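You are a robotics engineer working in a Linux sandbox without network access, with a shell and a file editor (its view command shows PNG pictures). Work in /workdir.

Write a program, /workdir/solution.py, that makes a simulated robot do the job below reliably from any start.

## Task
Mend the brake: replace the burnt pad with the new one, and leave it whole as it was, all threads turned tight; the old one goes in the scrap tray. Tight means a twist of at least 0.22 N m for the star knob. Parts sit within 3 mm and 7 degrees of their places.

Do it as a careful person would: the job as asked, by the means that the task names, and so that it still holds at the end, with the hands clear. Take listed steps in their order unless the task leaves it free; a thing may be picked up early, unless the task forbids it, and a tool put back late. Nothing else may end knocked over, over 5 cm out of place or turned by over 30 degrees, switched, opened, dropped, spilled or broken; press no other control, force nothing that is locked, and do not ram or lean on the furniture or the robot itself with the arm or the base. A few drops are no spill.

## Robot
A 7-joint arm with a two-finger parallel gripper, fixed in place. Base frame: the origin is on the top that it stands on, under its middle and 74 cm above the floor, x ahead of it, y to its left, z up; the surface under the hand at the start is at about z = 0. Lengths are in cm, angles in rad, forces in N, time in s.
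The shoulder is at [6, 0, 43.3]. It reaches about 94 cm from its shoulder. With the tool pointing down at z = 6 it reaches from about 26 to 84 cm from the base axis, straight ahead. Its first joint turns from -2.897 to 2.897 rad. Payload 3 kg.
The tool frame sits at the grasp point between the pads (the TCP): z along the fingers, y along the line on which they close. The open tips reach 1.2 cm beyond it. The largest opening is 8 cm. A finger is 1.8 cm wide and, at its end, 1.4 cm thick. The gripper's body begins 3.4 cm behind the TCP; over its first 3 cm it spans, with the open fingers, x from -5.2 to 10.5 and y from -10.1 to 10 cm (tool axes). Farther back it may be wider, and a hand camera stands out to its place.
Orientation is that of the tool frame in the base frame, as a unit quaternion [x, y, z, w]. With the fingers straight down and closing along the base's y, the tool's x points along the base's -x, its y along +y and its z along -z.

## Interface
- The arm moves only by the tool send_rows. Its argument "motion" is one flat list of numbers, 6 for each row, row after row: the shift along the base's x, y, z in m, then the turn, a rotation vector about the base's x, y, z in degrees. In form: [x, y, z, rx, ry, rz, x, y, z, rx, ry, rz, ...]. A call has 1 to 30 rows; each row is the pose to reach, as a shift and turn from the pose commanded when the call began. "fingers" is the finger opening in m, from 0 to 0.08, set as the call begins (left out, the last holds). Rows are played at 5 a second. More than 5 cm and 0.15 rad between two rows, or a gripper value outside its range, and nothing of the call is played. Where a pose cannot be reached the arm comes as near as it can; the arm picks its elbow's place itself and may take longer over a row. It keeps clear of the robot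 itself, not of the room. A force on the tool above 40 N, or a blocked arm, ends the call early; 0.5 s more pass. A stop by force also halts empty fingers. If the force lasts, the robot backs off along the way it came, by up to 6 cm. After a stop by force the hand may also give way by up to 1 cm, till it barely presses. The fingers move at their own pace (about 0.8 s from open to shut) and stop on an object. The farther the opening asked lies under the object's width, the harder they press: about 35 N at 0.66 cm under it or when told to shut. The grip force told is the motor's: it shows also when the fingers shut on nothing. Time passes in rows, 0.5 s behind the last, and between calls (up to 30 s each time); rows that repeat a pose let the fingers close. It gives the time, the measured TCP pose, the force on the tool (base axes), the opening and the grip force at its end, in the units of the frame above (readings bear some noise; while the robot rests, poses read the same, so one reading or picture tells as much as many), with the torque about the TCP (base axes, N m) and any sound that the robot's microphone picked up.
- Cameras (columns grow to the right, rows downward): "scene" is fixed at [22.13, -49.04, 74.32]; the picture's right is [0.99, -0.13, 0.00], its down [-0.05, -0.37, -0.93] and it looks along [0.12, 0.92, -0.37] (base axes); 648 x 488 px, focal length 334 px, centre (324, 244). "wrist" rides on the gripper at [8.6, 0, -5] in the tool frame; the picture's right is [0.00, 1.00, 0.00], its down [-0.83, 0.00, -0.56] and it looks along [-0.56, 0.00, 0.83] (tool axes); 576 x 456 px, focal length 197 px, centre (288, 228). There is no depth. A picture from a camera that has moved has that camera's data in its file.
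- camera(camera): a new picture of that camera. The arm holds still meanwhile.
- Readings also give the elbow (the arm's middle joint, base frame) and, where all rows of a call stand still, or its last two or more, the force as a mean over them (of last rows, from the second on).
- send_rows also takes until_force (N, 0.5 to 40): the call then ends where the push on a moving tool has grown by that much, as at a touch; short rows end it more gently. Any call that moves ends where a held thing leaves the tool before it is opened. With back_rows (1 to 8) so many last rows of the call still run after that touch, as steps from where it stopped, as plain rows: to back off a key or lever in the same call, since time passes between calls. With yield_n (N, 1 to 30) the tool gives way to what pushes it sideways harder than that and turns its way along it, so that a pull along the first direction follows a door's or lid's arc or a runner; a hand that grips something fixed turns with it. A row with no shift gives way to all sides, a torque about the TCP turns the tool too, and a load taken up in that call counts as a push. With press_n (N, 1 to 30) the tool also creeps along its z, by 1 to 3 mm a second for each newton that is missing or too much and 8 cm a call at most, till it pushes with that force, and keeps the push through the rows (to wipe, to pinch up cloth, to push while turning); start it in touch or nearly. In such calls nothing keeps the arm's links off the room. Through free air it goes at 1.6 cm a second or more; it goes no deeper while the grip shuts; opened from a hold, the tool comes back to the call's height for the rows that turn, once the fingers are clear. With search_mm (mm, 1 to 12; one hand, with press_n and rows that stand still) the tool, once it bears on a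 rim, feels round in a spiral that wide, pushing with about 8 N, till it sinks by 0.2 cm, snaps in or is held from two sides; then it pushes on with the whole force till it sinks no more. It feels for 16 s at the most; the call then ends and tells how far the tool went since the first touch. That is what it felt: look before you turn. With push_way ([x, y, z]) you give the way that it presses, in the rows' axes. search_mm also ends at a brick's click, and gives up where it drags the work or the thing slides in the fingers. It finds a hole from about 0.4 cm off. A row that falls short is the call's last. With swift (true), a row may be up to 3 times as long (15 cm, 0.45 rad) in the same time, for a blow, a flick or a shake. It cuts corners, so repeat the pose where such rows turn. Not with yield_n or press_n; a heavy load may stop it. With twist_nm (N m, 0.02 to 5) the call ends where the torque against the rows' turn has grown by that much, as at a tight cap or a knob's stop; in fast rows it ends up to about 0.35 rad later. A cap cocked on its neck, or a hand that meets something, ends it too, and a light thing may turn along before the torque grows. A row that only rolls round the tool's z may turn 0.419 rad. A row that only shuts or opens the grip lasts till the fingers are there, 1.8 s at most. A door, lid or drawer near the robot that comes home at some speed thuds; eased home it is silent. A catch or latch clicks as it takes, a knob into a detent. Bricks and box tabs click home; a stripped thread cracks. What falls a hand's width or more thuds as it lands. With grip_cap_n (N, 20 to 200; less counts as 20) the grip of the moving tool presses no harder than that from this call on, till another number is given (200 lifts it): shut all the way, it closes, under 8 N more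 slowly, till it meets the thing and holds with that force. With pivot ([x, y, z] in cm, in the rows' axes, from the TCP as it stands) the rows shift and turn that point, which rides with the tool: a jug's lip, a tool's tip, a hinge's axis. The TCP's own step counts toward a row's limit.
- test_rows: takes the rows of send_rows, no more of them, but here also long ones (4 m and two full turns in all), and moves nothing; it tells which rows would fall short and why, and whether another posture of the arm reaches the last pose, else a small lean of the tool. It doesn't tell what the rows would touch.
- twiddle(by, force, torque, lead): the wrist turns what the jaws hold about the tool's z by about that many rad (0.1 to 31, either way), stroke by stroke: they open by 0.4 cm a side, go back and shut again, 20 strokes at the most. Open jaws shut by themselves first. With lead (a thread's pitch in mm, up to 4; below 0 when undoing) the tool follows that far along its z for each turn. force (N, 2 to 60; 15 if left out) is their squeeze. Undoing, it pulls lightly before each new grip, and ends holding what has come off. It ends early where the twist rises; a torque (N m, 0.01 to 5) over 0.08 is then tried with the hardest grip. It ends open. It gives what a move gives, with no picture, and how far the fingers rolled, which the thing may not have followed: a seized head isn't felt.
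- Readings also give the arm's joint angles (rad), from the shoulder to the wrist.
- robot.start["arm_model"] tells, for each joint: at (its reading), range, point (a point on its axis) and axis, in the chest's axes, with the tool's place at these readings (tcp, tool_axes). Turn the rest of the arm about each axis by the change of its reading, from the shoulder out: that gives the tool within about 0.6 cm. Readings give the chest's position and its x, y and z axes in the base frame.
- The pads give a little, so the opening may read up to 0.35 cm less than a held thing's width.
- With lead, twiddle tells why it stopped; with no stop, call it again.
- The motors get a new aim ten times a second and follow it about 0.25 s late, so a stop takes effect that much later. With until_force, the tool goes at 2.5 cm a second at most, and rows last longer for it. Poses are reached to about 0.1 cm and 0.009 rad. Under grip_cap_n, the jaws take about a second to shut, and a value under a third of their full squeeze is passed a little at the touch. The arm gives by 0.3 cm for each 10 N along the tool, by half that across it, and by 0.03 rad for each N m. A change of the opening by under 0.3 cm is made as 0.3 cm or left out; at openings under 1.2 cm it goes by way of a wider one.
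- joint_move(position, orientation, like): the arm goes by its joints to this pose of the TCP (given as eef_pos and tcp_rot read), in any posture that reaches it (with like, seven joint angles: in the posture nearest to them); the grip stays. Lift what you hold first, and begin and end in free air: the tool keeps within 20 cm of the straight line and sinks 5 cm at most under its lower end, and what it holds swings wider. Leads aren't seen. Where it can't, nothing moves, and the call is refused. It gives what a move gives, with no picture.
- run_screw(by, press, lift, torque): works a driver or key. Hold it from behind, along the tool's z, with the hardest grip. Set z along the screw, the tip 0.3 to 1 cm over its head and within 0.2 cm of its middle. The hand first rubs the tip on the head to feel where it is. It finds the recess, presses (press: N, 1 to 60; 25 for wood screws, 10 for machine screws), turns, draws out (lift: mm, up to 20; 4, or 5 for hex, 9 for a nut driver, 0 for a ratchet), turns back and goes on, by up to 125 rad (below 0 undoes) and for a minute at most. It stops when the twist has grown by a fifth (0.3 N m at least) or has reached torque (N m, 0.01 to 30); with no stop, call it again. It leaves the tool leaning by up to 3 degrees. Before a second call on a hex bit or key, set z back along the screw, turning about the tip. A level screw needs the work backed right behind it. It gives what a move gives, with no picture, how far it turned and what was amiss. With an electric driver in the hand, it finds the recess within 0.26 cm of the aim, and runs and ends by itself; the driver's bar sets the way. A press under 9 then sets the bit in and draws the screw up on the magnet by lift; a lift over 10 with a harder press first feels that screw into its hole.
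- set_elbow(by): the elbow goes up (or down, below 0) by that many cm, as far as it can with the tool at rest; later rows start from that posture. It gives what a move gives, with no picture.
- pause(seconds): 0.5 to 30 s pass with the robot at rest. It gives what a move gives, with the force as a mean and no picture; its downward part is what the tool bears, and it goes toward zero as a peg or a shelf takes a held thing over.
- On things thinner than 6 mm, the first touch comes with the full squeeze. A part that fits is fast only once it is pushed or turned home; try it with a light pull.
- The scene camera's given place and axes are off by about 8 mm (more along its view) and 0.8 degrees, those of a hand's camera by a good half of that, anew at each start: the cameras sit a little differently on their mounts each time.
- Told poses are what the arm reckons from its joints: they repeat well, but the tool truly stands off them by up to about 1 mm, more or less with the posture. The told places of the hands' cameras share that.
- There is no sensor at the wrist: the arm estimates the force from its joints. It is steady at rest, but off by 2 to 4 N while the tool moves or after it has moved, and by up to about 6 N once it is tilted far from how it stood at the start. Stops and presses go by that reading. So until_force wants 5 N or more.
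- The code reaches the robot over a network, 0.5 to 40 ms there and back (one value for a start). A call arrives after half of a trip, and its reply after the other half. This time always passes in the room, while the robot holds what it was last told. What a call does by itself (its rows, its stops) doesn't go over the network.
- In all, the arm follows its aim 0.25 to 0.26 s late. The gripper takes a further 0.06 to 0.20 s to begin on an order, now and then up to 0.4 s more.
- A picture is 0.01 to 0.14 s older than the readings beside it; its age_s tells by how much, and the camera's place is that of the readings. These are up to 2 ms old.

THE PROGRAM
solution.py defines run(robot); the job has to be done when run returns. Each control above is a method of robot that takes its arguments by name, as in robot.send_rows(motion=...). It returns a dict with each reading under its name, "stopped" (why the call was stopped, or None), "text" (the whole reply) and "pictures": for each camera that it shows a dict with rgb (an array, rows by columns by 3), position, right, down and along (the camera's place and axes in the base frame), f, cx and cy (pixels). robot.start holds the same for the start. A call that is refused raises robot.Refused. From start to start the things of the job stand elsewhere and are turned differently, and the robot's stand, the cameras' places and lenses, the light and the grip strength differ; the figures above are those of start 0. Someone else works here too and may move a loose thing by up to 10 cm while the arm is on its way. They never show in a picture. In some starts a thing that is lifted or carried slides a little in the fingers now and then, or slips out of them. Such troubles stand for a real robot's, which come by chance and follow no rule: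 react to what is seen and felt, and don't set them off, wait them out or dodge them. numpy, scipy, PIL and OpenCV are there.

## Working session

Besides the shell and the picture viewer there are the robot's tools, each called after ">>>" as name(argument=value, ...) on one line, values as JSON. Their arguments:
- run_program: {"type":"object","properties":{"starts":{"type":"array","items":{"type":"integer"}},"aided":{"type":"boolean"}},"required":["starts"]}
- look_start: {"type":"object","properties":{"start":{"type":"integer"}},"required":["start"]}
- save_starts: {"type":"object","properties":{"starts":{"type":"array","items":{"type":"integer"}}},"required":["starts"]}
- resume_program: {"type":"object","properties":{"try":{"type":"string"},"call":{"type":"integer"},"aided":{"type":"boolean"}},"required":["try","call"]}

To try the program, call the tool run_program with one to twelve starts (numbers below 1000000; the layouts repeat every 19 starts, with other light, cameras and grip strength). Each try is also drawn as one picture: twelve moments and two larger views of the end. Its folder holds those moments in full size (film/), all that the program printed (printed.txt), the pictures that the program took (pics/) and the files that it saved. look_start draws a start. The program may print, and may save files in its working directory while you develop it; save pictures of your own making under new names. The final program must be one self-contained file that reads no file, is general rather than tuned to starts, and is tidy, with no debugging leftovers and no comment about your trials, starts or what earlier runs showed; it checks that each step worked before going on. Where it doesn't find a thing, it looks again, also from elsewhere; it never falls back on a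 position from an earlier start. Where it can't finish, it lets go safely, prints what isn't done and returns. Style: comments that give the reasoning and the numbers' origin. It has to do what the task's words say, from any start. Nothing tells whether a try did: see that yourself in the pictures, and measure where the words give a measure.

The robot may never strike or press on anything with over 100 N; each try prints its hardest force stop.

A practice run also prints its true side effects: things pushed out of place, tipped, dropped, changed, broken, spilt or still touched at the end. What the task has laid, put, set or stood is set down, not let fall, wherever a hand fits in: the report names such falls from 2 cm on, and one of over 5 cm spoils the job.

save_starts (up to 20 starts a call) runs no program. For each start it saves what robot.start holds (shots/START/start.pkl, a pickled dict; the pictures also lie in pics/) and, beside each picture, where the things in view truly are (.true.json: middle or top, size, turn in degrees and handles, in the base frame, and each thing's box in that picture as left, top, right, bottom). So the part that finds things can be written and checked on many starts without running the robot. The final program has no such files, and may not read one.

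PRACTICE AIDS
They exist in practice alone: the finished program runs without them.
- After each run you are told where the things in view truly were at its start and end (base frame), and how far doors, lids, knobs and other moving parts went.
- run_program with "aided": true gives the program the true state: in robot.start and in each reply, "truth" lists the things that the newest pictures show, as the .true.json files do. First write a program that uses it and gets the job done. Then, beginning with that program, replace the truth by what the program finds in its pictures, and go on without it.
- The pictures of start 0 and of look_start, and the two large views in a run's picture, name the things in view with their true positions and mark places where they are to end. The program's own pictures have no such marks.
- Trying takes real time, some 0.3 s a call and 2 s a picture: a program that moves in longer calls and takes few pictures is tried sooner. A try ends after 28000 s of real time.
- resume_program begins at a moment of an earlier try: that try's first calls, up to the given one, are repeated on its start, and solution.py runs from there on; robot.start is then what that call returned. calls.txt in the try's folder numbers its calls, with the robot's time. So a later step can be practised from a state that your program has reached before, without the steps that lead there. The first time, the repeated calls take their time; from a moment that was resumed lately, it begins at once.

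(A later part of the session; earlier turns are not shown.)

```bash
cd /workdir; cat dev/src/2_vision.py
```

```text
# ---------------------------------------------------------------------------------------------
# Seeing
# ---------------------------------------------------------------------------------------------

def finger_blocks(opening):
    """The corners, in the tool frame, of each finger's tip and of its shank, which slants outward."""
    tip = [(0.0, 1.2), (1.5, 1.2), (1.6, -0.9), (0.0, -0.9)]
    shank = [(0.3, -0.8), (1.6, -0.2), (2.9, -2.4), (2.9, -3.6), (0.9, -3.6)]
    return [np.array([[x, side * (opening / 2 + y), z] for x in (-0.9, 0.9) for y, z in profile])
            for side in (-1, 1) for profile in (tip, shank)]


def disc(radius):
    return cv2.getStructuringElement(cv2.MORPH_ELLIPSE, (2 * radius + 1, 2 * radius + 1))


def sample(image, uv):
    """The image at fractional pixel positions; zero outside it."""
    flat = np.clip(np.nan_to_num(uv), -1e4, 1e4).reshape(len(uv), -1, 2).astype(np.float32)
    values = cv2.remap(image.astype(np.float32), flat, None, cv2.INTER_LINEAR)
    return values.reshape(uv.shape[:-1] + image.shape[2:])


def camera_pose(picture):
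    axes = np.column_stack([picture[key] for key in ("right", "down", "along")])
    return frame(picture["position"], Rotation.from_matrix(axes).as_matrix())


def colour_ratios(rgb):
    """Log of red and of blue over green, which stay the same in the arm's deep shadow, and the brightness."""
    smooth = cv2.GaussianBlur(np.asarray(rgb, np.float32), (0, 0), 0.6) + 2
    return np.log(smooth[..., 0] / smooth[..., 1]), np.log(smooth[..., 2] / smooth[..., 1]), smooth.max(2)


def colour_cast(red, blue, light, least):
    """How far the bench's ratios lie off their usual values; bench is what is bluer than `least`."""
    bench = (blue - red > least) & (light > 50)
    if bench.mean() < 0.1:
        return np.zeros(2)
    return np.array([np.median(red[bench]) + 0.32, np.median(blue[bench]) - 0.22])


class View:
    """One wrist picture, sorted into colours, with the camera's place."""

    def __init__(self, picture, hand, opening, mount_error, cast):
        self.rgb = np.asarray(picture["rgb"], np.float32)
        self.focal, self.centre = picture["f"], np.array([picture["cx"], picture["cy"]])
        self.told = camera_pose(picture)
        self.correct(mount_error)
        self.clear = self._beside_hand(hand, opening)
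        self.colours = self._sort_colours(cast)

    def correct(self, error):
        self.pose = self.told @ frame(error[:3], turn(error[3:]))
        self.eye = self.pose[:3, 3]

    def project(self, points):
        local = (np.asarray(points) - self.eye) @ self.pose[:3, :3]
        return local[..., :2] / np.maximum(local[..., 2:], 0.1) * self.focal + self.centre

    def ground(self, uv, z):
        """Where the rays through these pixels meet the level z."""
        flat = (np.asarray(uv, float) - self.centre) / self.focal
        rays = np.concatenate([flat, np.ones_like(flat[..., :1])], -1) @ self.pose[:3, :3].T
        return self.eye + rays * (z - self.eye[2]) / np.minimum(rays[..., 2:], -0.01)

    def _beside_hand(self, hand, opening):
        covered = np.zeros(self.rgb.shape[:2], np.uint8)
        covered[int(self.project(apply(hand, [2.1, 0, -3.4]))[1]) - 4:] = 1     # the hand's body
        for block in finger_blocks(opening):
            cv2.fillConvexPoly(covered, cv2.convexHull(np.int32(self.project(apply(hand, block)))), 1)
        return cv2.dilate(covered, disc(3)) == 0

    def _sort_colours(self, cast):
        """A mask for each colour, after a white balance on the bench, which fills much of every picture.

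        The camera's `cast` does most of that, and this picture the rest. The ratios (red, blue) are
        then: bench (-0.32, 0.22), plate (-0.16, -0.13), knob and tray (1.1, -0.1), new pad
        (0.3, -0.5), brass and spring (0.3, -1.3), hub and burnt pad (0, 0).
        """
        red, blue, light = colour_ratios(self.rgb)
        rest = colour_cast(red - cast[0], blue - cast[1], light, 0.3)
        shift = np.float32(cast + np.clip(rest, [-0.1, -0.07], [0.1, 0.07]))
        red, blue = red - shift[0], blue - shift[1]
        self.warmth = red - blue
        lit = light > 14
        bench = (self.warmth < -0.27) & (blue > 0.05)
        green = (red < -0.05) & (red + blue < -0.14) & (blue <= 0.05)
        crimson = (red > 0.27) & (blue > -0.55 * red)      # gloss pales the knob's top to pink
        golden = (red > 0.03) & ~crimson & lit      # highlights pale it, dark shadows look brown
        grey = ~bench & ~green & (self.warmth < 0.3)
        masks = {"blue": bench & lit, "green": green & lit, "red": crimson & lit,
                 "tan": golden & (blue < np.where(light > 60, -0.18, -0.45)),
                 "yellow": golden & (blue < np.where(light > 90, -0.3, -0.7)),
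                 "grey": grey & (light > 22), "black": ~bench & ~green & (self.warmth < 0.85),
                 "lit": lit}
        # The spring's bore and the gaps between its turns are black.
        enclosed = cv2.morphologyEx(np.uint8(masks["yellow"]), cv2.MORPH_CLOSE, disc(20)) > 0
        masks["coil"] = masks["yellow"] | enclosed & ((light < 25) | ~bench & ~green)
        return {name: mask & self.clear for name, mask in masks.items()}

    def silhouette(self, shape, pose):
        def prism(outline, low, high):
            return [np.int32(np.clip(self.project(apply(pose, np.c_[outline, np.full(len(outline), z)])),
                                     -4000, 4000) * 16) for z in (low, high)]

        mask = np.zeros(self.clear.shape, np.uint8)
        for slab in shape.slabs:
            low, high = prism(*slab)
            for face in [low, high, *np.stack([low, high, np.roll(high, 1, 0), np.roll(low, 1, 0)], 1)]:
                cv2.fillPoly(mask, [face], 1, shift=4)
        if shape.hole is not None:
            ends = [cv2.fillPoly(np.zeros_like(mask), [end], 1, shift=4)
                    for end in prism(shape.hole, 0, shape.height)]
            mask &= 1 - (ends[0] & ends[1])
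        return mask

    def fill(self, shape, pose):
        """The share of the shape's visible silhouette that has its colour."""
        seen = (cv2.erode(self.silhouette(shape, pose), disc(1)) > 0) & self.clear
        return self.colours[shape.colour][seen].sum() / max(20, seen.sum())

    def covers(self, shape, pose):
        """True if most of the shape would be in the picture, and not behind the hand."""
        return sample(self.clear, self.project(apply(pose, shape.points))).mean() > 0.6

    def _outline(self, shape, pose):
        """Points of the shape that lie on its silhouette, and their outward normals in the picture."""
        eye = apply(np.linalg.inv(pose), self.eye)
        walls = list(shape.slabs)
        if shape.hole is not None:
            walls.append((shape.hole[::-1], 0, shape.height))
        points, tangents = [], []
        for outline, low, high in walls:
            along = np.roll(outline, -1, 0) - np.roll(outline, 1, 0)
            faces_eye = ((eye[:2] - outline) * along[:, ::-1]) @ [1, -1] > 0
            for z, cap_faces_eye in ((low, eye[2] < low), (high, eye[2] > high)):
                rim = faces_eye != cap_faces_eye
                points += [[x, y, z] for x, y in outline[rim]]
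                tangents += [[x, y, 0] for x, y in along[rim]]
            for x, y in outline[faces_eye != np.roll(faces_eye, 1)]:
                heights = np.arange(low + 0.2, high - 0.1, 0.2)
                points += [[x, y, z] for z in heights]
                tangents += [UP] * len(heights)
        points, tangents = np.array(points), np.array(tangents)
        uv = self.project(apply(pose, points))
        normals = (self.project(apply(pose, points + 0.01 * tangents)) - uv)[:, ::-1] * [1, -1]
        normals /= np.linalg.norm(normals, axis=1, keepdims=True) + 1e-9
        mask = self.silhouette(shape, pose)
        side = sample(mask, uv - 2 * normals) - sample(mask, uv + 2 * normals)
        keep = (abs(side) > 0.6) & (sample(self.clear, uv) > 0.99)
        return points[keep], (normals * np.sign(side)[:, None])[keep]

    def _edges(self, colour, uv, normals, reach):
        """Along each normal: how far off the colour ends, and whether it ends there at all."""
        steps = np.arange(-reach - 3, reach + 3.1, 0.5)
        lines = uv[:, None] + normals[:, None] * steps[:, None]
        total = np.cumsum(sample(self.colours[colour], lines), 1)
        drop = (2 * total[:, 6:-6] - total[:, :-12] - total[:, 12:]) / 6
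        offsets = steps[6:-6] + 0.25
        best = np.argmax(drop - 0.2 * abs(offsets) / reach, 1)
        found = drop[np.arange(len(uv)), best] > 0.5
        # Blur moves a colour border toward its darker side; the steepest change marks the edge.
        fine = offsets[best, None] + np.arange(-2, 2.1, 0.5)
        profile = sample(self.rgb, uv[:, None] + normals[:, None] * fine[..., None])
        change = np.linalg.norm(profile[:, 2:] - profile[:, :-2], axis=2) ** 4 + 1e-6
        offset = (change * fine[:, 1:-1]).sum(1) / change.sum(1)
        return offset, found & (sample(self.clear, uv + normals * (offset[:, None] + 1.5)) > 0.99)

    def match(self, shape, pose, reach):
        """Pair the shape's outline with edges at most `reach` pixels away.

        Returns which points found one, and a function that gives their misses for any pose.
        """
        points, normals = self._outline(shape, pose)
        if len(points) < 12:
            return np.zeros(12, bool), lambda trial: np.zeros(12)
        uv = self.project(apply(pose, points))
        offset, found = self._edges(shape.colour, uv, normals, reach)
        return found, lambda trial: ((self.project(apply(trial, points)) - uv) * normals).sum(1) - offset

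    def blobs(self, shape):
        """Patches of the shape's colour and about its size, with bench, plate or tray round them."""
        ground = self.colours["blue"] | self.colours["green"] | self.colours["red"]
        mask = cv2.morphologyEx(np.uint8(self.colours[shape.colour]), cv2.MORPH_OPEN, disc(1))
        count, labels, stats, centres = cv2.connectedComponentsWithStats(
            cv2.morphologyEx(mask, cv2.MORPH_CLOSE, disc(2)))
        for k in range(1, count):
            ray = self.ground(centres[k], shape.height / 2) - self.eye
            depth = ray @ self.pose[:3, 2]
            area = stats[k, cv2.CC_STAT_AREA] * (depth / self.focal) ** 3 * self.focal / -ray[2]
            if stats[k, cv2.CC_STAT_AREA] < 25 or not 0.5 < area / shape.radius ** 2 < 14:
                continue
            blob = np.uint8(labels == k)
            around = (cv2.dilate(blob, disc(8)) > cv2.dilate(blob, disc(3))) & self.colours["lit"]
            if around.any() and ground[around].mean() > 0.4:
                yield blob, centres[k]

    def overlap(self, shape, pose, blob):
        mask = self.silhouette(shape, pose) & self.clear
        return (mask & blob).sum() / max(1, (mask | blob).sum())

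    def spin(self, shape, pose):
        """The part turned about its own axis so that the square hole or the lobes match best."""
        vote = np.where(self.colours[shape.colour], 1, -1) * self.clear
        turned = [pose @ upright((0, 0), 0, yaw)
                  for yaw in np.linspace(-shape.period / 2, shape.period / 2, 12, endpoint=False)]
        for trial in turned:    # a toppled knob rolls on its lobes
            trial[2, 3] += apply(pose, shape.points)[:, 2].min() - apply(trial, shape.points)[:, 2].min()
        return max(turned, key=lambda trial: (self.silhouette(shape, trial) * vote).sum())

    def find(self, shape, floor=lambda point: 0.0):
        """Every place where the shape seems to rest, as (quality, pose), the best first."""
        finds = []
        for blob, centre in self.blobs(shape):
            for tilt in shape.rests:
                guesses = []
                for yaw in np.arange(0, 2 * np.pi if np.sin(tilt) > 0.01 else 0.1, 20 * DEG):
                    rotation = turn(yaw * UP) @ turn([0, tilt, 0])
                    lift = floor(self.ground(centre, 1.0)) - (shape.points @ rotation[2]).min()
                    middle = rotation @ shape.points.mean(0)
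                    guesses.append(frame(self.ground(centre, lift + middle[2]) - middle, rotation))
                pose = max(guesses, key=lambda guess: self.overlap(shape, guess, blob))
                pose, support = fit([self], shape, pose, RESTING)
                if shape.period:
                    pose, support = fit([self], shape, self.spin(shape, pose), RESTING, reaches=(4, 3, 2))
                finds.append((support * self.overlap(shape, pose, blob), pose))
        return sorted(finds, key=lambda find: -find[0])

    def scan(self, shape):
        """The best place for the plate or the tray, as (quality, pose).

        These are often partly hidden, and the leaflet shows drawings of the brake. So the test is
        a template: the thing's colour inside its outline, and bare bench all round it.
        """
        x, y = np.meshgrid(*[np.arange(-70, 70, 0.5) + self.eye[k] for k in (0, 1)])
        uv = self.project(np.dstack([x, y, np.full_like(x, shape.height)]))
        own, bench = sample(self.colours[shape.colour], uv), sample(self.colours["blue"], uv)
        near = np.dstack(np.meshgrid(*[np.arange(-12, 12.1, 0.5)] * 2))
        best = (0.0, np.eye(4))
        for yaw in np.arange(0, np.pi, 10 * DEG):
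            out = (abs(near @ turn(yaw * UP)[:2, :2]) - shape.extent).max(2)
            inside, around = (np.float32(zone / zone.sum()) for zone in (out < 0, (out > 0.7) & (out < 2.5)))
            match = cv2.filter2D(own, -1, inside) * cv2.filter2D(bench, -1, around)
            k = np.unravel_index(match.argmax(), match.shape)
            if match[k] > best[0]:
                best = (match[k], upright((x[k], y[k]), 0, yaw))
        pose, support = fit([self], shape, best[1], RESTING)
        return best[0] * support, pose

    def specks(self):
        """The middles of the small paint specks on the bench, in pixels."""
        usual = cv2.medianBlur(np.uint8(np.clip(self.warmth * 100 + 128, 0, 255)), 15)
        excess = cv2.GaussianBlur(self.warmth, (0, 0), 0.8) - (usual - 128.0) / 100
        bench = cv2.erode(cv2.medianBlur(np.uint8(self.colours["blue"]), 15), disc(7))
        count, labels, stats, _ = cv2.connectedComponentsWithStats(np.uint8(excess > 0.13) & bench)
        rows, columns = np.indices(labels.shape)
        weight, u, v = (np.bincount(labels.ravel(), ((excess - 0.11) * factor).ravel(), count)[1:]
                        for factor in (1, columns, rows))
        size = stats[1:, cv2.CC_STAT_AREA]
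        return (np.c_[u, v] / weight[:, None])[(size > 2) & (size < 120)]


# How far a guess may be off: shifts along and turns about the level axes ahead, left and up.
RESTING = np.array([2.0, 2.0, 0.0, 0.0, 0.0, 0.5])
LEANING = np.array([2.0, 2.0, 1.0, 0.3, 0.3, 0.5])
IN_HAND = np.array([0.4, 0.2, 0.3, 0.0, 0.08, 0.1])
ON_SPINDLE = np.array([0.1, 0.1, 0.5, 0.0, 0.0, 0.5])


def fit(views, shape, guess, freedom, yaw=0.0, reaches=(10, 5, 3, 2)):
    """Move the guessed pose till the shape's outline lies on the edges in all the views.

    Returns the pose and the share of the outline that found its edge. `yaw` is what "ahead" means
    for `freedom`; `reaches` are the search ranges of the rounds, in pixels.
    """
    axes, middle = turn(yaw * UP), apply(guess, shape.middle)
    if not shape.period and np.sin(tilt_of(guess)) < 0.2:
        freedom = freedom * [1, 1, 1, 1, 1, 0]

    def moved(change):
        shift, rotation = axes @ (change * freedom)[:3], turn(axes @ (change * freedom)[3:])
        return frame(middle + shift - rotation @ middle, rotation) @ guess

    def misses(change):
        return np.concatenate([miss(moved(change)) for _, miss in matches])

    change = np.zeros(6)
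    for reach in reaches:
        matches = [view.match(shape, moved(change), reach) for view in views]
        found = np.concatenate([found for found, _ in matches])
        slopes = np.column_stack([(misses(change + 0.01 * k) - misses(change)) / 0.01 for k in np.eye(6)])
        for _ in range(4):
            errors = misses(change)
            # Neighbouring points err alike, so each counts as if it were 2 pixels uncertain.
            weighted = slopes.T * found / (1 + (errors / (0.35 * reach)) ** 2) / 2 ** 2
            change = change - np.linalg.solve(weighted @ slopes + np.eye(6), weighted @ errors + change)
    return moved(change), float(np.mean(found & (abs(misses(change)) < 1.5)))


def calibrate(views):
    """How the camera sits off its told place: the error that makes all views agree on the specks.

    Returns the error (shift and turn in the camera's axes) and the number of specks that agree.
    """
    specks = [view.specks() for view in views]
    owner = np.concatenate([np.full(len(s), k) for k, s in enumerate(specks)])
    expected = np.array([0.5] * 3 + [0.01] * 3)     # about 5 mm and half a degree, as specified

    def on_bench(error):
        for view in views:
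            view.correct(error)
        return np.vstack([view.ground(s, 0.0) for view, s in zip(views, specks)])

    def misses(error):
        points = on_bench(error)
        return ((points[a] - points[b])[:, :2] / pixel[:, None]).ravel()

    error, agreeing = np.zeros(6), 0
    for radius in (2.0, 1.5, 1.0, 0.7, 0.5, 0.3, 0.3):
        points = on_bench(error)
        distance = np.linalg.norm(points - np.array([view.eye for view in views])[owner], axis=1)
        a, b = cKDTree(points).query_pairs(radius, output_type="ndarray").T
        useful = (owner[a] != owner[b]) & (np.maximum(distance[a], distance[b]) < 65)
        a, b = a[useful], b[useful]
        pixel = np.hypot(distance[a], distance[b]) / views[0].focal
        error = least_squares(lambda e: np.r_[misses(e), 0.3 * e / expected], error, x_scale=expected,
                              loss="cauchy", f_scale=1.5 * radius).x
        agreeing = int(np.sum(np.hypot(*misses(error).reshape(-1, 2).T) < 0.6))
    on_bench(error)
    return error, agreeing
```

```bash
cd /workdir; cat dev/src/3_arm.py dev/src/4_bench.py
```

```text
# ---------------------------------------------------------------------------------------------
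# Moving. A stance is (x, y, z, yaw, pitch): the jaws always close along a level line. With a
# pitch the hand leans toward heading(yaw), which brings its camera over the grasp point.
# ---------------------------------------------------------------------------------------------

SHOULDER = np.array([6.0, 0.0])
MID_TWIST = 45 * DEG    # the yaw, from the arm's bearing, that centres the last joint
WRIST_RADIUS = 6.0


def hand_poses(stances):
    flat = np.reshape(stances, (-1, 5))
    poses = np.tile(np.eye(4), (len(flat), 1, 1))
    poses[:, :3, :3] = Rotation.from_euler("ZY", flat[:, 3:]).as_matrix() * [-1, 1, -1]
    poses[:, :3, 3] = flat[:, :3]
    return poses.reshape(np.shape(stances)[:-1] + (4, 4))


def raised(stance, by):
    return stance + np.array([0, 0, by, 0, 0])


def at_height(stance, z):
    return raised(stance, z - stance[2])


def bearing(point):
    return np.arctan2(point[..., 1] - SHOULDER[1], point[..., 0] - SHOULDER[0])


def twist(stance):
    return MID_TWIST + wrap(stance[..., 3] - bearing(stance) - MID_TWIST)


def between(start, end, step=3.0, eased=True, bulge=0.0):
    """Rows from one stance to another: round the shoulder, and never past the last joint's stop.

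    `bulge` is how far the middle of the way swings outward.
    """
    a, b = (np.array([bearing(s), gap(s, SHOULDER), s[2], twist(s), s[4]]) for s in (start, end))
    change = b - a
    length = np.linalg.norm([change[0] * max(a[1], b[1]), abs(change[1]) + 3 * abs(bulge), change[2]])
    rows = max(length / step, np.hypot(change[0] + change[3], change[4]) / 0.12)
    share = np.linspace(0, 1, int(rows * (1.5 if eased else 1)) + 2)[1:]
    share = share ** 2 * (3 - 2 * share) if eased else share
    angle, radius, z, spin, pitch = (a + np.outer(share, change)).T
    radius += bulge * np.sin(np.pi * share)
    return np.c_[SHOULDER + radius[:, None] * np.c_[np.cos(angle), np.sin(angle)], z, angle + spin, pitch]


def way(start, goal, z, bulge, ramps):
    """Rows up to the height z, across, and down to the goal: straight up and down, or by ramps."""
    if not ramps:
        rise, fall = at_height(start, z), at_height(goal, z)
        return np.vstack([between(start, rise), between(rise, fall, bulge=bulge), between(fall, goal)])
    path = between(start, goal, 2.5, bulge=bulge)
    slopes = [end[2] + np.hypot(*(path - end)[:, :2].T) for end in (start, goal)]
    path[:, 2] = np.maximum(path[:, 2], np.minimum(z, np.minimum(*slopes)))
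    return path


class Arm:
    """The robot's readings, its moves and its kinematics."""

    GRIP_FORCE = 35     # ten times the weight of the hub, the heaviest part
    HIGH = 44           # a swing by the joints sinks 5 cm at most, so the hand clears the leaflet
    TOUCH = 6           # just above what the force estimate drifts by in motion

    def __init__(self, robot):
        self.robot = robot
        self.read(robot.start)
        picture = robot.start["pictures"]["wrist"]
        self.cast = colour_cast(*colour_ratios(picture["rgb"]), 0.1)    # the hand starts over the bench
        self.mount = np.linalg.inv(self.pose) @ camera_pose(picture)
        self.mount_error = np.zeros(6)
        model = robot.start["arm_model"]
        chest = frame(robot.start["chest position"], np.transpose(robot.start["chest axes"]))
        self.rest, self.limits = np.array(model["at"]), np.array(model["range"])
        self.pivots, self.axes = apply(chest, model["point"]), np.array(model["axis"]) @ chest[:3, :3].T
        self.tool = chest @ frame(model["tcp"], np.transpose(model["tool_axes"]))
        self.limits[3, 0] = 0.47    # the elbow's angle with the arm at full stretch

    def read(self, reply):
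        self.pose = frame(reply["eef_pos"], Rotation.from_quat(reply["tcp_rot"]).as_matrix())
        self.opening, self.stopped = reply["gripper_width"], reply["stopped"] or ""
        self.joints = np.array(reply["joint angles"])
        return reply

    @property
    def stance(self):
        yaw = np.arctan2(-self.pose[0, 1], self.pose[1, 1])
        return np.r_[self.pose[:3, 3], yaw, np.arctan2(-self.pose[:3, 2] @ heading(yaw), -self.pose[2, 2])]

    @property
    def empty(self):
        """The jaws are shut farther than any part allows; the bare spindle is 1.2 cm thick."""
        return self.opening < 1.6

    @property
    def tangled(self):
        """The forearm or the upper arm has rolled over; from there, few rows can be followed."""
        return max(abs(self.joints[[2, 4]])) > 2.2

    def look(self):
        picture = self.robot.camera(camera="wrist")["pictures"]["wrist"]
        self.pose = camera_pose(picture) @ np.linalg.inv(self.mount)
        return View(picture, self.pose, self.opening, self.mount_error, self.cast)

    def _rows(self, path):
        """Rows count from the pose as measured, so tracking errors do not add up."""
        poses = hand_poses(path)
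        turns = Rotation.from_matrix(poses[:, :3, :3] @ self.pose[:3, :3].T).as_rotvec() / DEG
        return np.c_[(poses[:, :3, 3] - self.pose[:3, 3]) / 100, turns].ravel().tolist()

    def can_follow(self, path):
        few = path[np.unique(np.linspace(0, len(path) - 1, 30).round().astype(int))]
        return "would fall short" not in self.robot.test_rows(motion=self._rows(few))

    def follow(self, path, **options):
        """Play the rows. True if they ran through, False if the touch asked for ended them."""
        path = np.vstack([path, path[-1]])
        for rows in np.array_split(path, len(path) // 24 + 1):    # each under half a turn
            if "leant on" in self.read(self.robot.send_rows(motion=self._rows(rows), **options))["text"]:
                raise Trouble("the arm touched something")
            if "as much as was asked" in self.stopped:
                return False
            if self.stopped:
                raise Trouble(self.stopped)
            miss = np.linalg.inv(self.pose) @ hand_poses(rows[-1])
            if np.linalg.norm(miss[:3, 3]) > 1.0 or tilt_of(miss) > 6 * DEG:
                raise Trouble("the arm fell short of its goal")
        return True

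    def go(self, stance, step=3.0):
        self.follow(between(self.stance, stance, step))

    def try_rows(self, stance):
        path = between(self.stance, stance)
        return self.can_follow(path) and self.follow(path)

    def _swing(self, pose, joints):
        """Go by the joints to this pose, in the posture nearest to those. True if that was done."""
        orientation = Rotation.from_matrix(pose[:3, :3]).as_quat()
        try:
            self.read(self.robot.joint_move(position=pose[:3, 3].tolist(), orientation=orientation.tolist(),
                                            like=[float(angle) for angle in joints]))
        except self.robot.Refused:
            return False
        return not self.stopped

    def face(self, angle):
        """From high up, swing to look outward on this bearing, with the elbow up and the wrist unwound.

        Rows cannot always get back to that posture. True if the hand got there, one way or the other.
        """
        stance = np.r_[np.r_[SHOULDER, self.HIGH] + 40 * heading(angle), angle, 0]
        return self._swing(hand_poses(stance), [angle, -0.45, 0, 2.5, 0, 1.1, 0]) or self.try_rows(stance)

    def unhook(self):
        """A forearm that lies behind the mast cannot come back: stretch, and go on round till it is free."""
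        for onward in np.array([0, 30, 30, 30, 30, 30]) * DEG:
            start = self.stance
            goal = np.r_[SHOULDER, self.HIGH] + 52 * heading(bearing(start) + onward)
            path = np.linspace(start, np.r_[goal, start[3] + onward, 0], 11)
            if not (self.can_follow(path) and self.follow(path)) or self.face(60 * DEG):
                break

    def untangle(self):
        """Get out of a posture that bars rows: lift by shoulder and elbow alone, then swing the rest back."""
        angle = bearing(self.stance)
        goal = np.r_[SHOULDER, self.HIGH] + np.clip(gap(self.stance, SHOULDER), 40, 60) * heading(angle)

        def bent(change):
            return self.joints + [0, change[0], 0, change[1], 0, 0, 0]

        def tool(change):
            return self._chain(bent(change)[None])[0][0]

        change = least_squares(lambda change: tool(change)[:3, 3] - goal, [-0.5, 0.0]).x
        if self._swing(tool(change), bent(change)):
            self.face(angle)

    def feel(self, stance, step, force=TOUCH):
        """Move till something is touched; True if the stance was reached untouched.

        The stop takes a quarter second, so `step`, the length of a row, sets how hard it lands.
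        """
        return self.follow(between(self.stance, stance, step, eased=False), until_force=force)

    def feel_round(self):
        """Press down lightly and spiral, till the held part drops over what it has caught on."""
        self.read(self.robot.send_rows(motion=[0.0] * 12, press_n=8, search_mm=3, push_way=[0, 0, -1]))
        if self.empty:
            raise Trouble("the part left the jaws")

    def set_jaws(self, opening):
        self.read(self.robot.send_rows(motion=[0.0] * 6 * (3 if opening else 6),
                                       fingers=min(opening, 8.0) / 100, grip_cap_n=self.GRIP_FORCE))

    def roll(self, angle, **options):
        """Turn the hand about the vertical, on the spot."""
        yaws = np.linspace(0, angle, int(abs(angle) / 0.12) + 2)
        self.follow(self.stance + np.outer(yaws, [0, 0, 0, 1, 0]), **options)

    def nudge(self, degrees):
        """Turn a little about the vertical, and return the torque about it."""
        rows = [0, 0, 0, 0, 0, degrees / 2, 0, 0, 0, 0, 0, degrees]
        return self.read(self.robot.send_rows(motion=rows))["wrist_torque"][2]

    def twiddle(self, **settings):
        return self.read(self.robot.twiddle(**settings))["fingers rolled"]

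    def lift_elbow(self):
        """The third joint is near zero with the elbow on top; the arm does not return there by itself."""
        if abs(self.joints[2]) > 0.25:
            self.read(self.robot.set_elbow(by=20))

    def unwind(self):
        """Twiddling leaves the last joint near a stop and the elbow swung out: bring both back."""
        wound = wrap(twist(self.stance) + self.joints[6]) - self.joints[6] - MID_TWIST
        self.roll(-wound)
        self.lift_elbow()

    def _chain(self, joints):
        """For many postures at once: the tool's poses, and each joint's pivot and axis."""
        turns = turn((self.axes * (joints - self.rest)[..., None]).reshape(-1, 3)).reshape(-1, 7, 3, 3)
        links = np.tile(np.eye(4), (len(joints), 7, 1, 1))
        links[..., :3, :3] = turns
        links[..., :3, 3] = self.pivots - np.einsum("njab,jb->nja", turns, self.pivots)
        for k in range(1, 7):
            links[:, k] = links[:, k - 1] @ links[:, k]
        pivots = np.einsum("njab,jb->nja", links[..., :3, :3], self.pivots) + links[..., :3, 3]
        return links[:, 6] @ self.tool, pivots, np.einsum("njab,jb->nja", links[..., :3, :3], self.axes)

    def postures(self, stances):
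        """For the elbow-up posture at each stance: the joints' least distance from a stop, and the
        middles of balls of radius WRIST_RADIUS that cover the forearm's lower half and the wrist.
        """
        goals, low, high = hand_poses(stances), *self.limits.T
        joints = np.tile([0, 0.4, 0, 2.0, 0, 0.8, 0], (len(stances), 1))
        joints[:, 0], joints[:, 6] = bearing(stances), -twist(stances)
        for k in range(36):
            tools, pivots, axes = self._chain(joints)
            # 30 cm of shift weigh as much as a radian of turn.
            turns = Rotation.from_matrix(goals[:, :3, :3] @ tools[:, :3, :3].swapaxes(1, 2))
            error = np.c_[(goals - tools)[:, :3, 3] / 30, turns.as_rotvec()][..., None]
            slopes = np.dstack([np.cross(axes, tools[:, None, :3, 3] - pivots) / 30, axes])
            inverse = slopes @ np.linalg.inv(slopes.swapaxes(1, 2) @ slopes + 1e-3 * np.eye(6))
            wish = -0.3 * ((2 * joints - low - high) / (high - low)) ** 5 - 0.1 * joints * np.eye(7)[2]
            wish = wish[..., None] * (k < 30)
            change = (wish + inverse @ (error - slopes.swapaxes(1, 2) @ wish))[..., 0]
            change /= np.maximum(1, abs(change).max(1, keepdims=True) / 0.4)
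            joints = np.clip(joints + change, low, high)
        margin = np.minimum(joints - low, high - joints).min(1)
        # The forearm carries the wrist on a cheek, which stands 13 cm out along the sixth axis.
        wrist, forearm = pivots[:, 5], pivots[:, 3] - pivots[:, 5]
        balls = [wrist + share * forearm + out * axes[:, 5]
                 for share, cheek in ((0, 8), (0.2, 7), (0.4, 5)) for out in (0, cheek)]
        return (np.where(np.linalg.norm(error, axis=(1, 2)) < 0.003, margin, -1.0),
                np.stack(balls + [goals[:, :3] @ [0, 0, -21, 1]], 1))


# ---------------------------------------------------------------------------------------------
# What stands where, and how much room the hand has
# ---------------------------------------------------------------------------------------------

BARRED = 1e6    # the cost of a stance that cannot be taken


def skin(x, y, z):
    """Points 1.3 cm apart on the faces of a box."""
    grid = np.stack(np.meshgrid(*[np.linspace(a, b, int((b - a) / 1.3) + 2) for a, b in (x, y, z)]), -1)
    inner = np.zeros(grid.shape[:3], bool)
    inner[1:-1, 1:-1, 1:-1] = True
    return grid[~inner]


HAND_BODY = np.vstack([skin((-2.1, 2.1), (-10.3, 10.3), (-11.0, -3.4)),     # body
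                       skin((-5.2, -2.1), (-1.8, 1.8), (-8.5, -4.5)),       # box on its back
                       skin((7.6, 11.2), (-1.8, 1.8), (-8.8, -4.5)),        # camera
                       skin((2.1, 7.6), (-1.0, 1.0), (-10.5, -7.5)),        # the camera's stalk
                       skin((-4.5, 4.5), (-10.0, 4.5), (-17.0, -11.5))])   # last link


def finger_points(opening):
    return np.vstack([block * share + np.roll(block, 1, 0) * (1 - share)
                      for block in finger_blocks(opening) for share in (1.0, 0.5)])


def pillar(pose, half_sizes, radius, top):
    """An obstacle that rises from the bench: a rectangle grown by a radius, up to `top`."""
    return [*pose[:2, 3], yaw_of(pose), *half_sizes, radius, top]


def shortfall(have, want):
    return np.maximum(0, 1 - have / want) ** 2


class Bench:
    """The known things as pillars, and a map of the bare bench for everything else."""

    STAND = pillar(upright((-2.5, 4.5), 0, 0), (17.5, 17.5), 0, 10.0)   # the robot's own foot plate
    TALL = 28.0     # what is unknown counts as this high: a little over the leaflet
    SPAN = 130      # the map reaches this far from the base, in cells of 1 cm

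    def __init__(self):
        self.plate = self.tray = self.room = self.inland = None
        self.stack = [OLD_PAD, HUB, RING, SPRING, KNOB]     # on the spindle, from below
        self.loose = {}                                     # shape -> pose, for the other parts

    def seat(self, shape):
        return self.plate @ upright((0, 0), shape.seat, 0)

    def floor(self, point):
        """The height of what a part lies on at this point."""
        for pose, shape, z in ((self.plate, PLATE, PLATE.height), (self.tray, TRAY, TRAY_FLOOR)):
            if pose is not None and all(abs(apply(np.linalg.inv(pose), point)[:2]) < shape.extent):
                return z
        return 0.0

    def in_tray(self, shape):
        points = apply(np.linalg.inv(self.tray) @ self.loose[shape], shape.points)
        return bool(np.all(abs(points[:, :2]) < TRAY.extent) and points[:, 2].min() < 1.5)

    def pillars(self, skip=None):
        found = [self.STAND]
        if self.plate is not None:
            found.append(pillar(self.plate, PLATE.extent, 0, PLATE.height))
            found += [pillar(self.plate @ upright((x, y), 0, 0), (0, 0), 0.6, 1.5)      # its bolts
                      for x in (-5.7, 5.7) for y in (-3.2, 3.2)]
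            if skip not in self.stack:
                found.append(pillar(self.plate, (0, 0), BOSS_RADIUS, OLD_PAD.seat))
                # Thickened, so that it cannot pass between the points of the hand's skin.
                found.append(pillar(self.plate, (0, 0), SPINDLE_RADIUS + 0.3, SPINDLE_TOP))
                found += [pillar(self.plate, (0, 0), part.radius, part.seat + part.height)
                          for part in self.stack]
        if self.tray is not None:
            half, wall = TRAY.extent - TRAY_WALL / 2, TRAY_WALL / 2
            found += [pillar(self.tray @ upright(side * half * axis, 0, 0), half * axis[::-1], wall,
                             TRAY.height) for side in (-1, 1) for axis in np.eye(2)]
        for shape, pose in self.loose.items():
            if shape is not skip:
                points, middle = apply(pose, shape.points), apply(pose, shape.middle)
                radius = np.hypot(*(points - middle)[:, :2].T).max()
                found.append(pillar(upright(middle, 0, 0), (0, 0), radius, points[:, 2].max()))
        return np.array(found)

    @staticmethod
    def _beside(points, pillar_):
        """Level distance from a pillar's wall; negative inside."""
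        x, y, yaw, half_length, half_width, radius, _ = np.float32(pillar_)
        dx, dy, cos, sin = points[..., 0] - x, points[..., 1] - y, np.cos(yaw), np.sin(yaw)
        along, across = abs(dx * cos + dy * sin) - half_length, abs(dy * cos - dx * sin) - half_width
        return np.hypot(np.maximum(along, 0), np.maximum(across, 0)) - radius

    def map(self, views):
        """Bench is wherever some view shows blue or a known thing stands; the rest is unknown."""
        x, y = np.meshgrid(*[np.arange(-self.SPAN, self.SPAN + 1.0)] * 2)
        cells = np.dstack([x, y, np.zeros_like(x)])
        bare = np.any([sample(cv2.medianBlur(np.uint8(view.colours["blue"]), 5), view.project(cells)) > 0.5
                       for view in views], 0)
        # The top is convex, so the hull of its blue ends at its edge. Round the stand, blue may be the mast.
        patches, _ = cv2.findContours(np.uint8(bare & (self._beside(cells, self.STAND) > 6)),
                                      cv2.RETR_EXTERNAL, cv2.CHAIN_APPROX_SIMPLE)
        top = cv2.fillConvexPoly(np.zeros(bare.shape, np.uint8),
                                 cv2.convexHull(max(patches, key=cv2.contourArea)), 1)
        self.inland = cv2.distanceTransform(top, cv2.DIST_L2, 5)
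        for known in self.pillars():
            bare |= self._beside(cells, known) < 2.5     # with the strip that it hides or shades
        if self.tray is not None:
            bare |= self._beside(cells, pillar(self.tray, TRAY.extent, 0, 0)) <= 0
        bare = cv2.morphologyEx(np.uint8(bare), cv2.MORPH_CLOSE, disc(3))
        self.room = (cv2.distanceTransform(bare, cv2.DIST_L2, 5)
                     - cv2.distanceTransform(1 - bare, cv2.DIST_L2, 5))

    def block(self, point):
        """Something unknown stands at this point."""
        x, y = np.meshgrid(*[np.arange(-self.SPAN, self.SPAN + 1.0)] * 2)
        self.room = np.minimum(self.room, np.hypot(x - point[0], y - point[1]) + 2)

    def _read(self, chart, points):
        cell = np.clip(np.round(np.asarray(points)[..., :2]).astype(int) + self.SPAN, 0, 2 * self.SPAN)
        return chart[cell[..., 1], cell[..., 0]]

    def room_at(self, points):
        """Level distance to the bench's edge or the nearest unknown thing; negative beyond it."""
        return self._read(self.room, points)

    def inland_at(self, points):
        """Level distance to the bench's edge alone."""
        return self._read(self.inland, points)

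    def brink(self, shape, spots):
        """The cost of having a part over these spots: one that can roll should stay far from the edge."""
        return 3 * shortfall(self.inland_at(spots), 40.0) * (shape in (KNOB, SPRING))

    def crowding(self, shape, spots):
        """The cost of a part coming to lie at these spots: it wants room for the hand all round."""
        return (sum(shortfall(self._beside(spots, p) - shape.radius, 9.0) for p in self.pillars())
                + 4 * shortfall(self.room_at(spots), 22.0) + self.brink(shape, spots))

    def risk(self, points, skip=None, thickness=0.0, anyway=0.0):
        """The cost of each set of points (first axis) coming near things.

        Known things are placed to 2 mm or so and bar a stance that comes closer. The unknown only
        costs, though dearly: much of it is the empty space beyond the bench's edge. `anyway` is
        how much of that cost cannot be avoided.
        """
        cost = np.zeros(len(points))
        low, high = points.min((0, 1)), points.max((0, 1))
        for known in self.pillars(skip):
            reach = np.hypot(*known[3:5]) + known[5] + thickness + 2
            if any(known[:2] < low[:2] - reach) or any(known[:2] > high[:2] + reach):
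                continue
            distance = np.hypot(np.maximum(self._beside(points, known), 0),
                                np.maximum(points[..., 2] - known[6], 0)).min(1) - thickness
            cost += 2 * shortfall(distance, 2.0) + BARRED * (distance < 0.12)
        if self.room is not None:
            room, above = self.room_at(points), points[..., 2] - self.TALL
            distance = np.where((room > 0) & (above > 0), np.hypot(room, above), np.maximum(room, above))
            cost += np.maximum(4 * shortfall(distance.min(1) - thickness, 5.0), anyway)
        return cost
```

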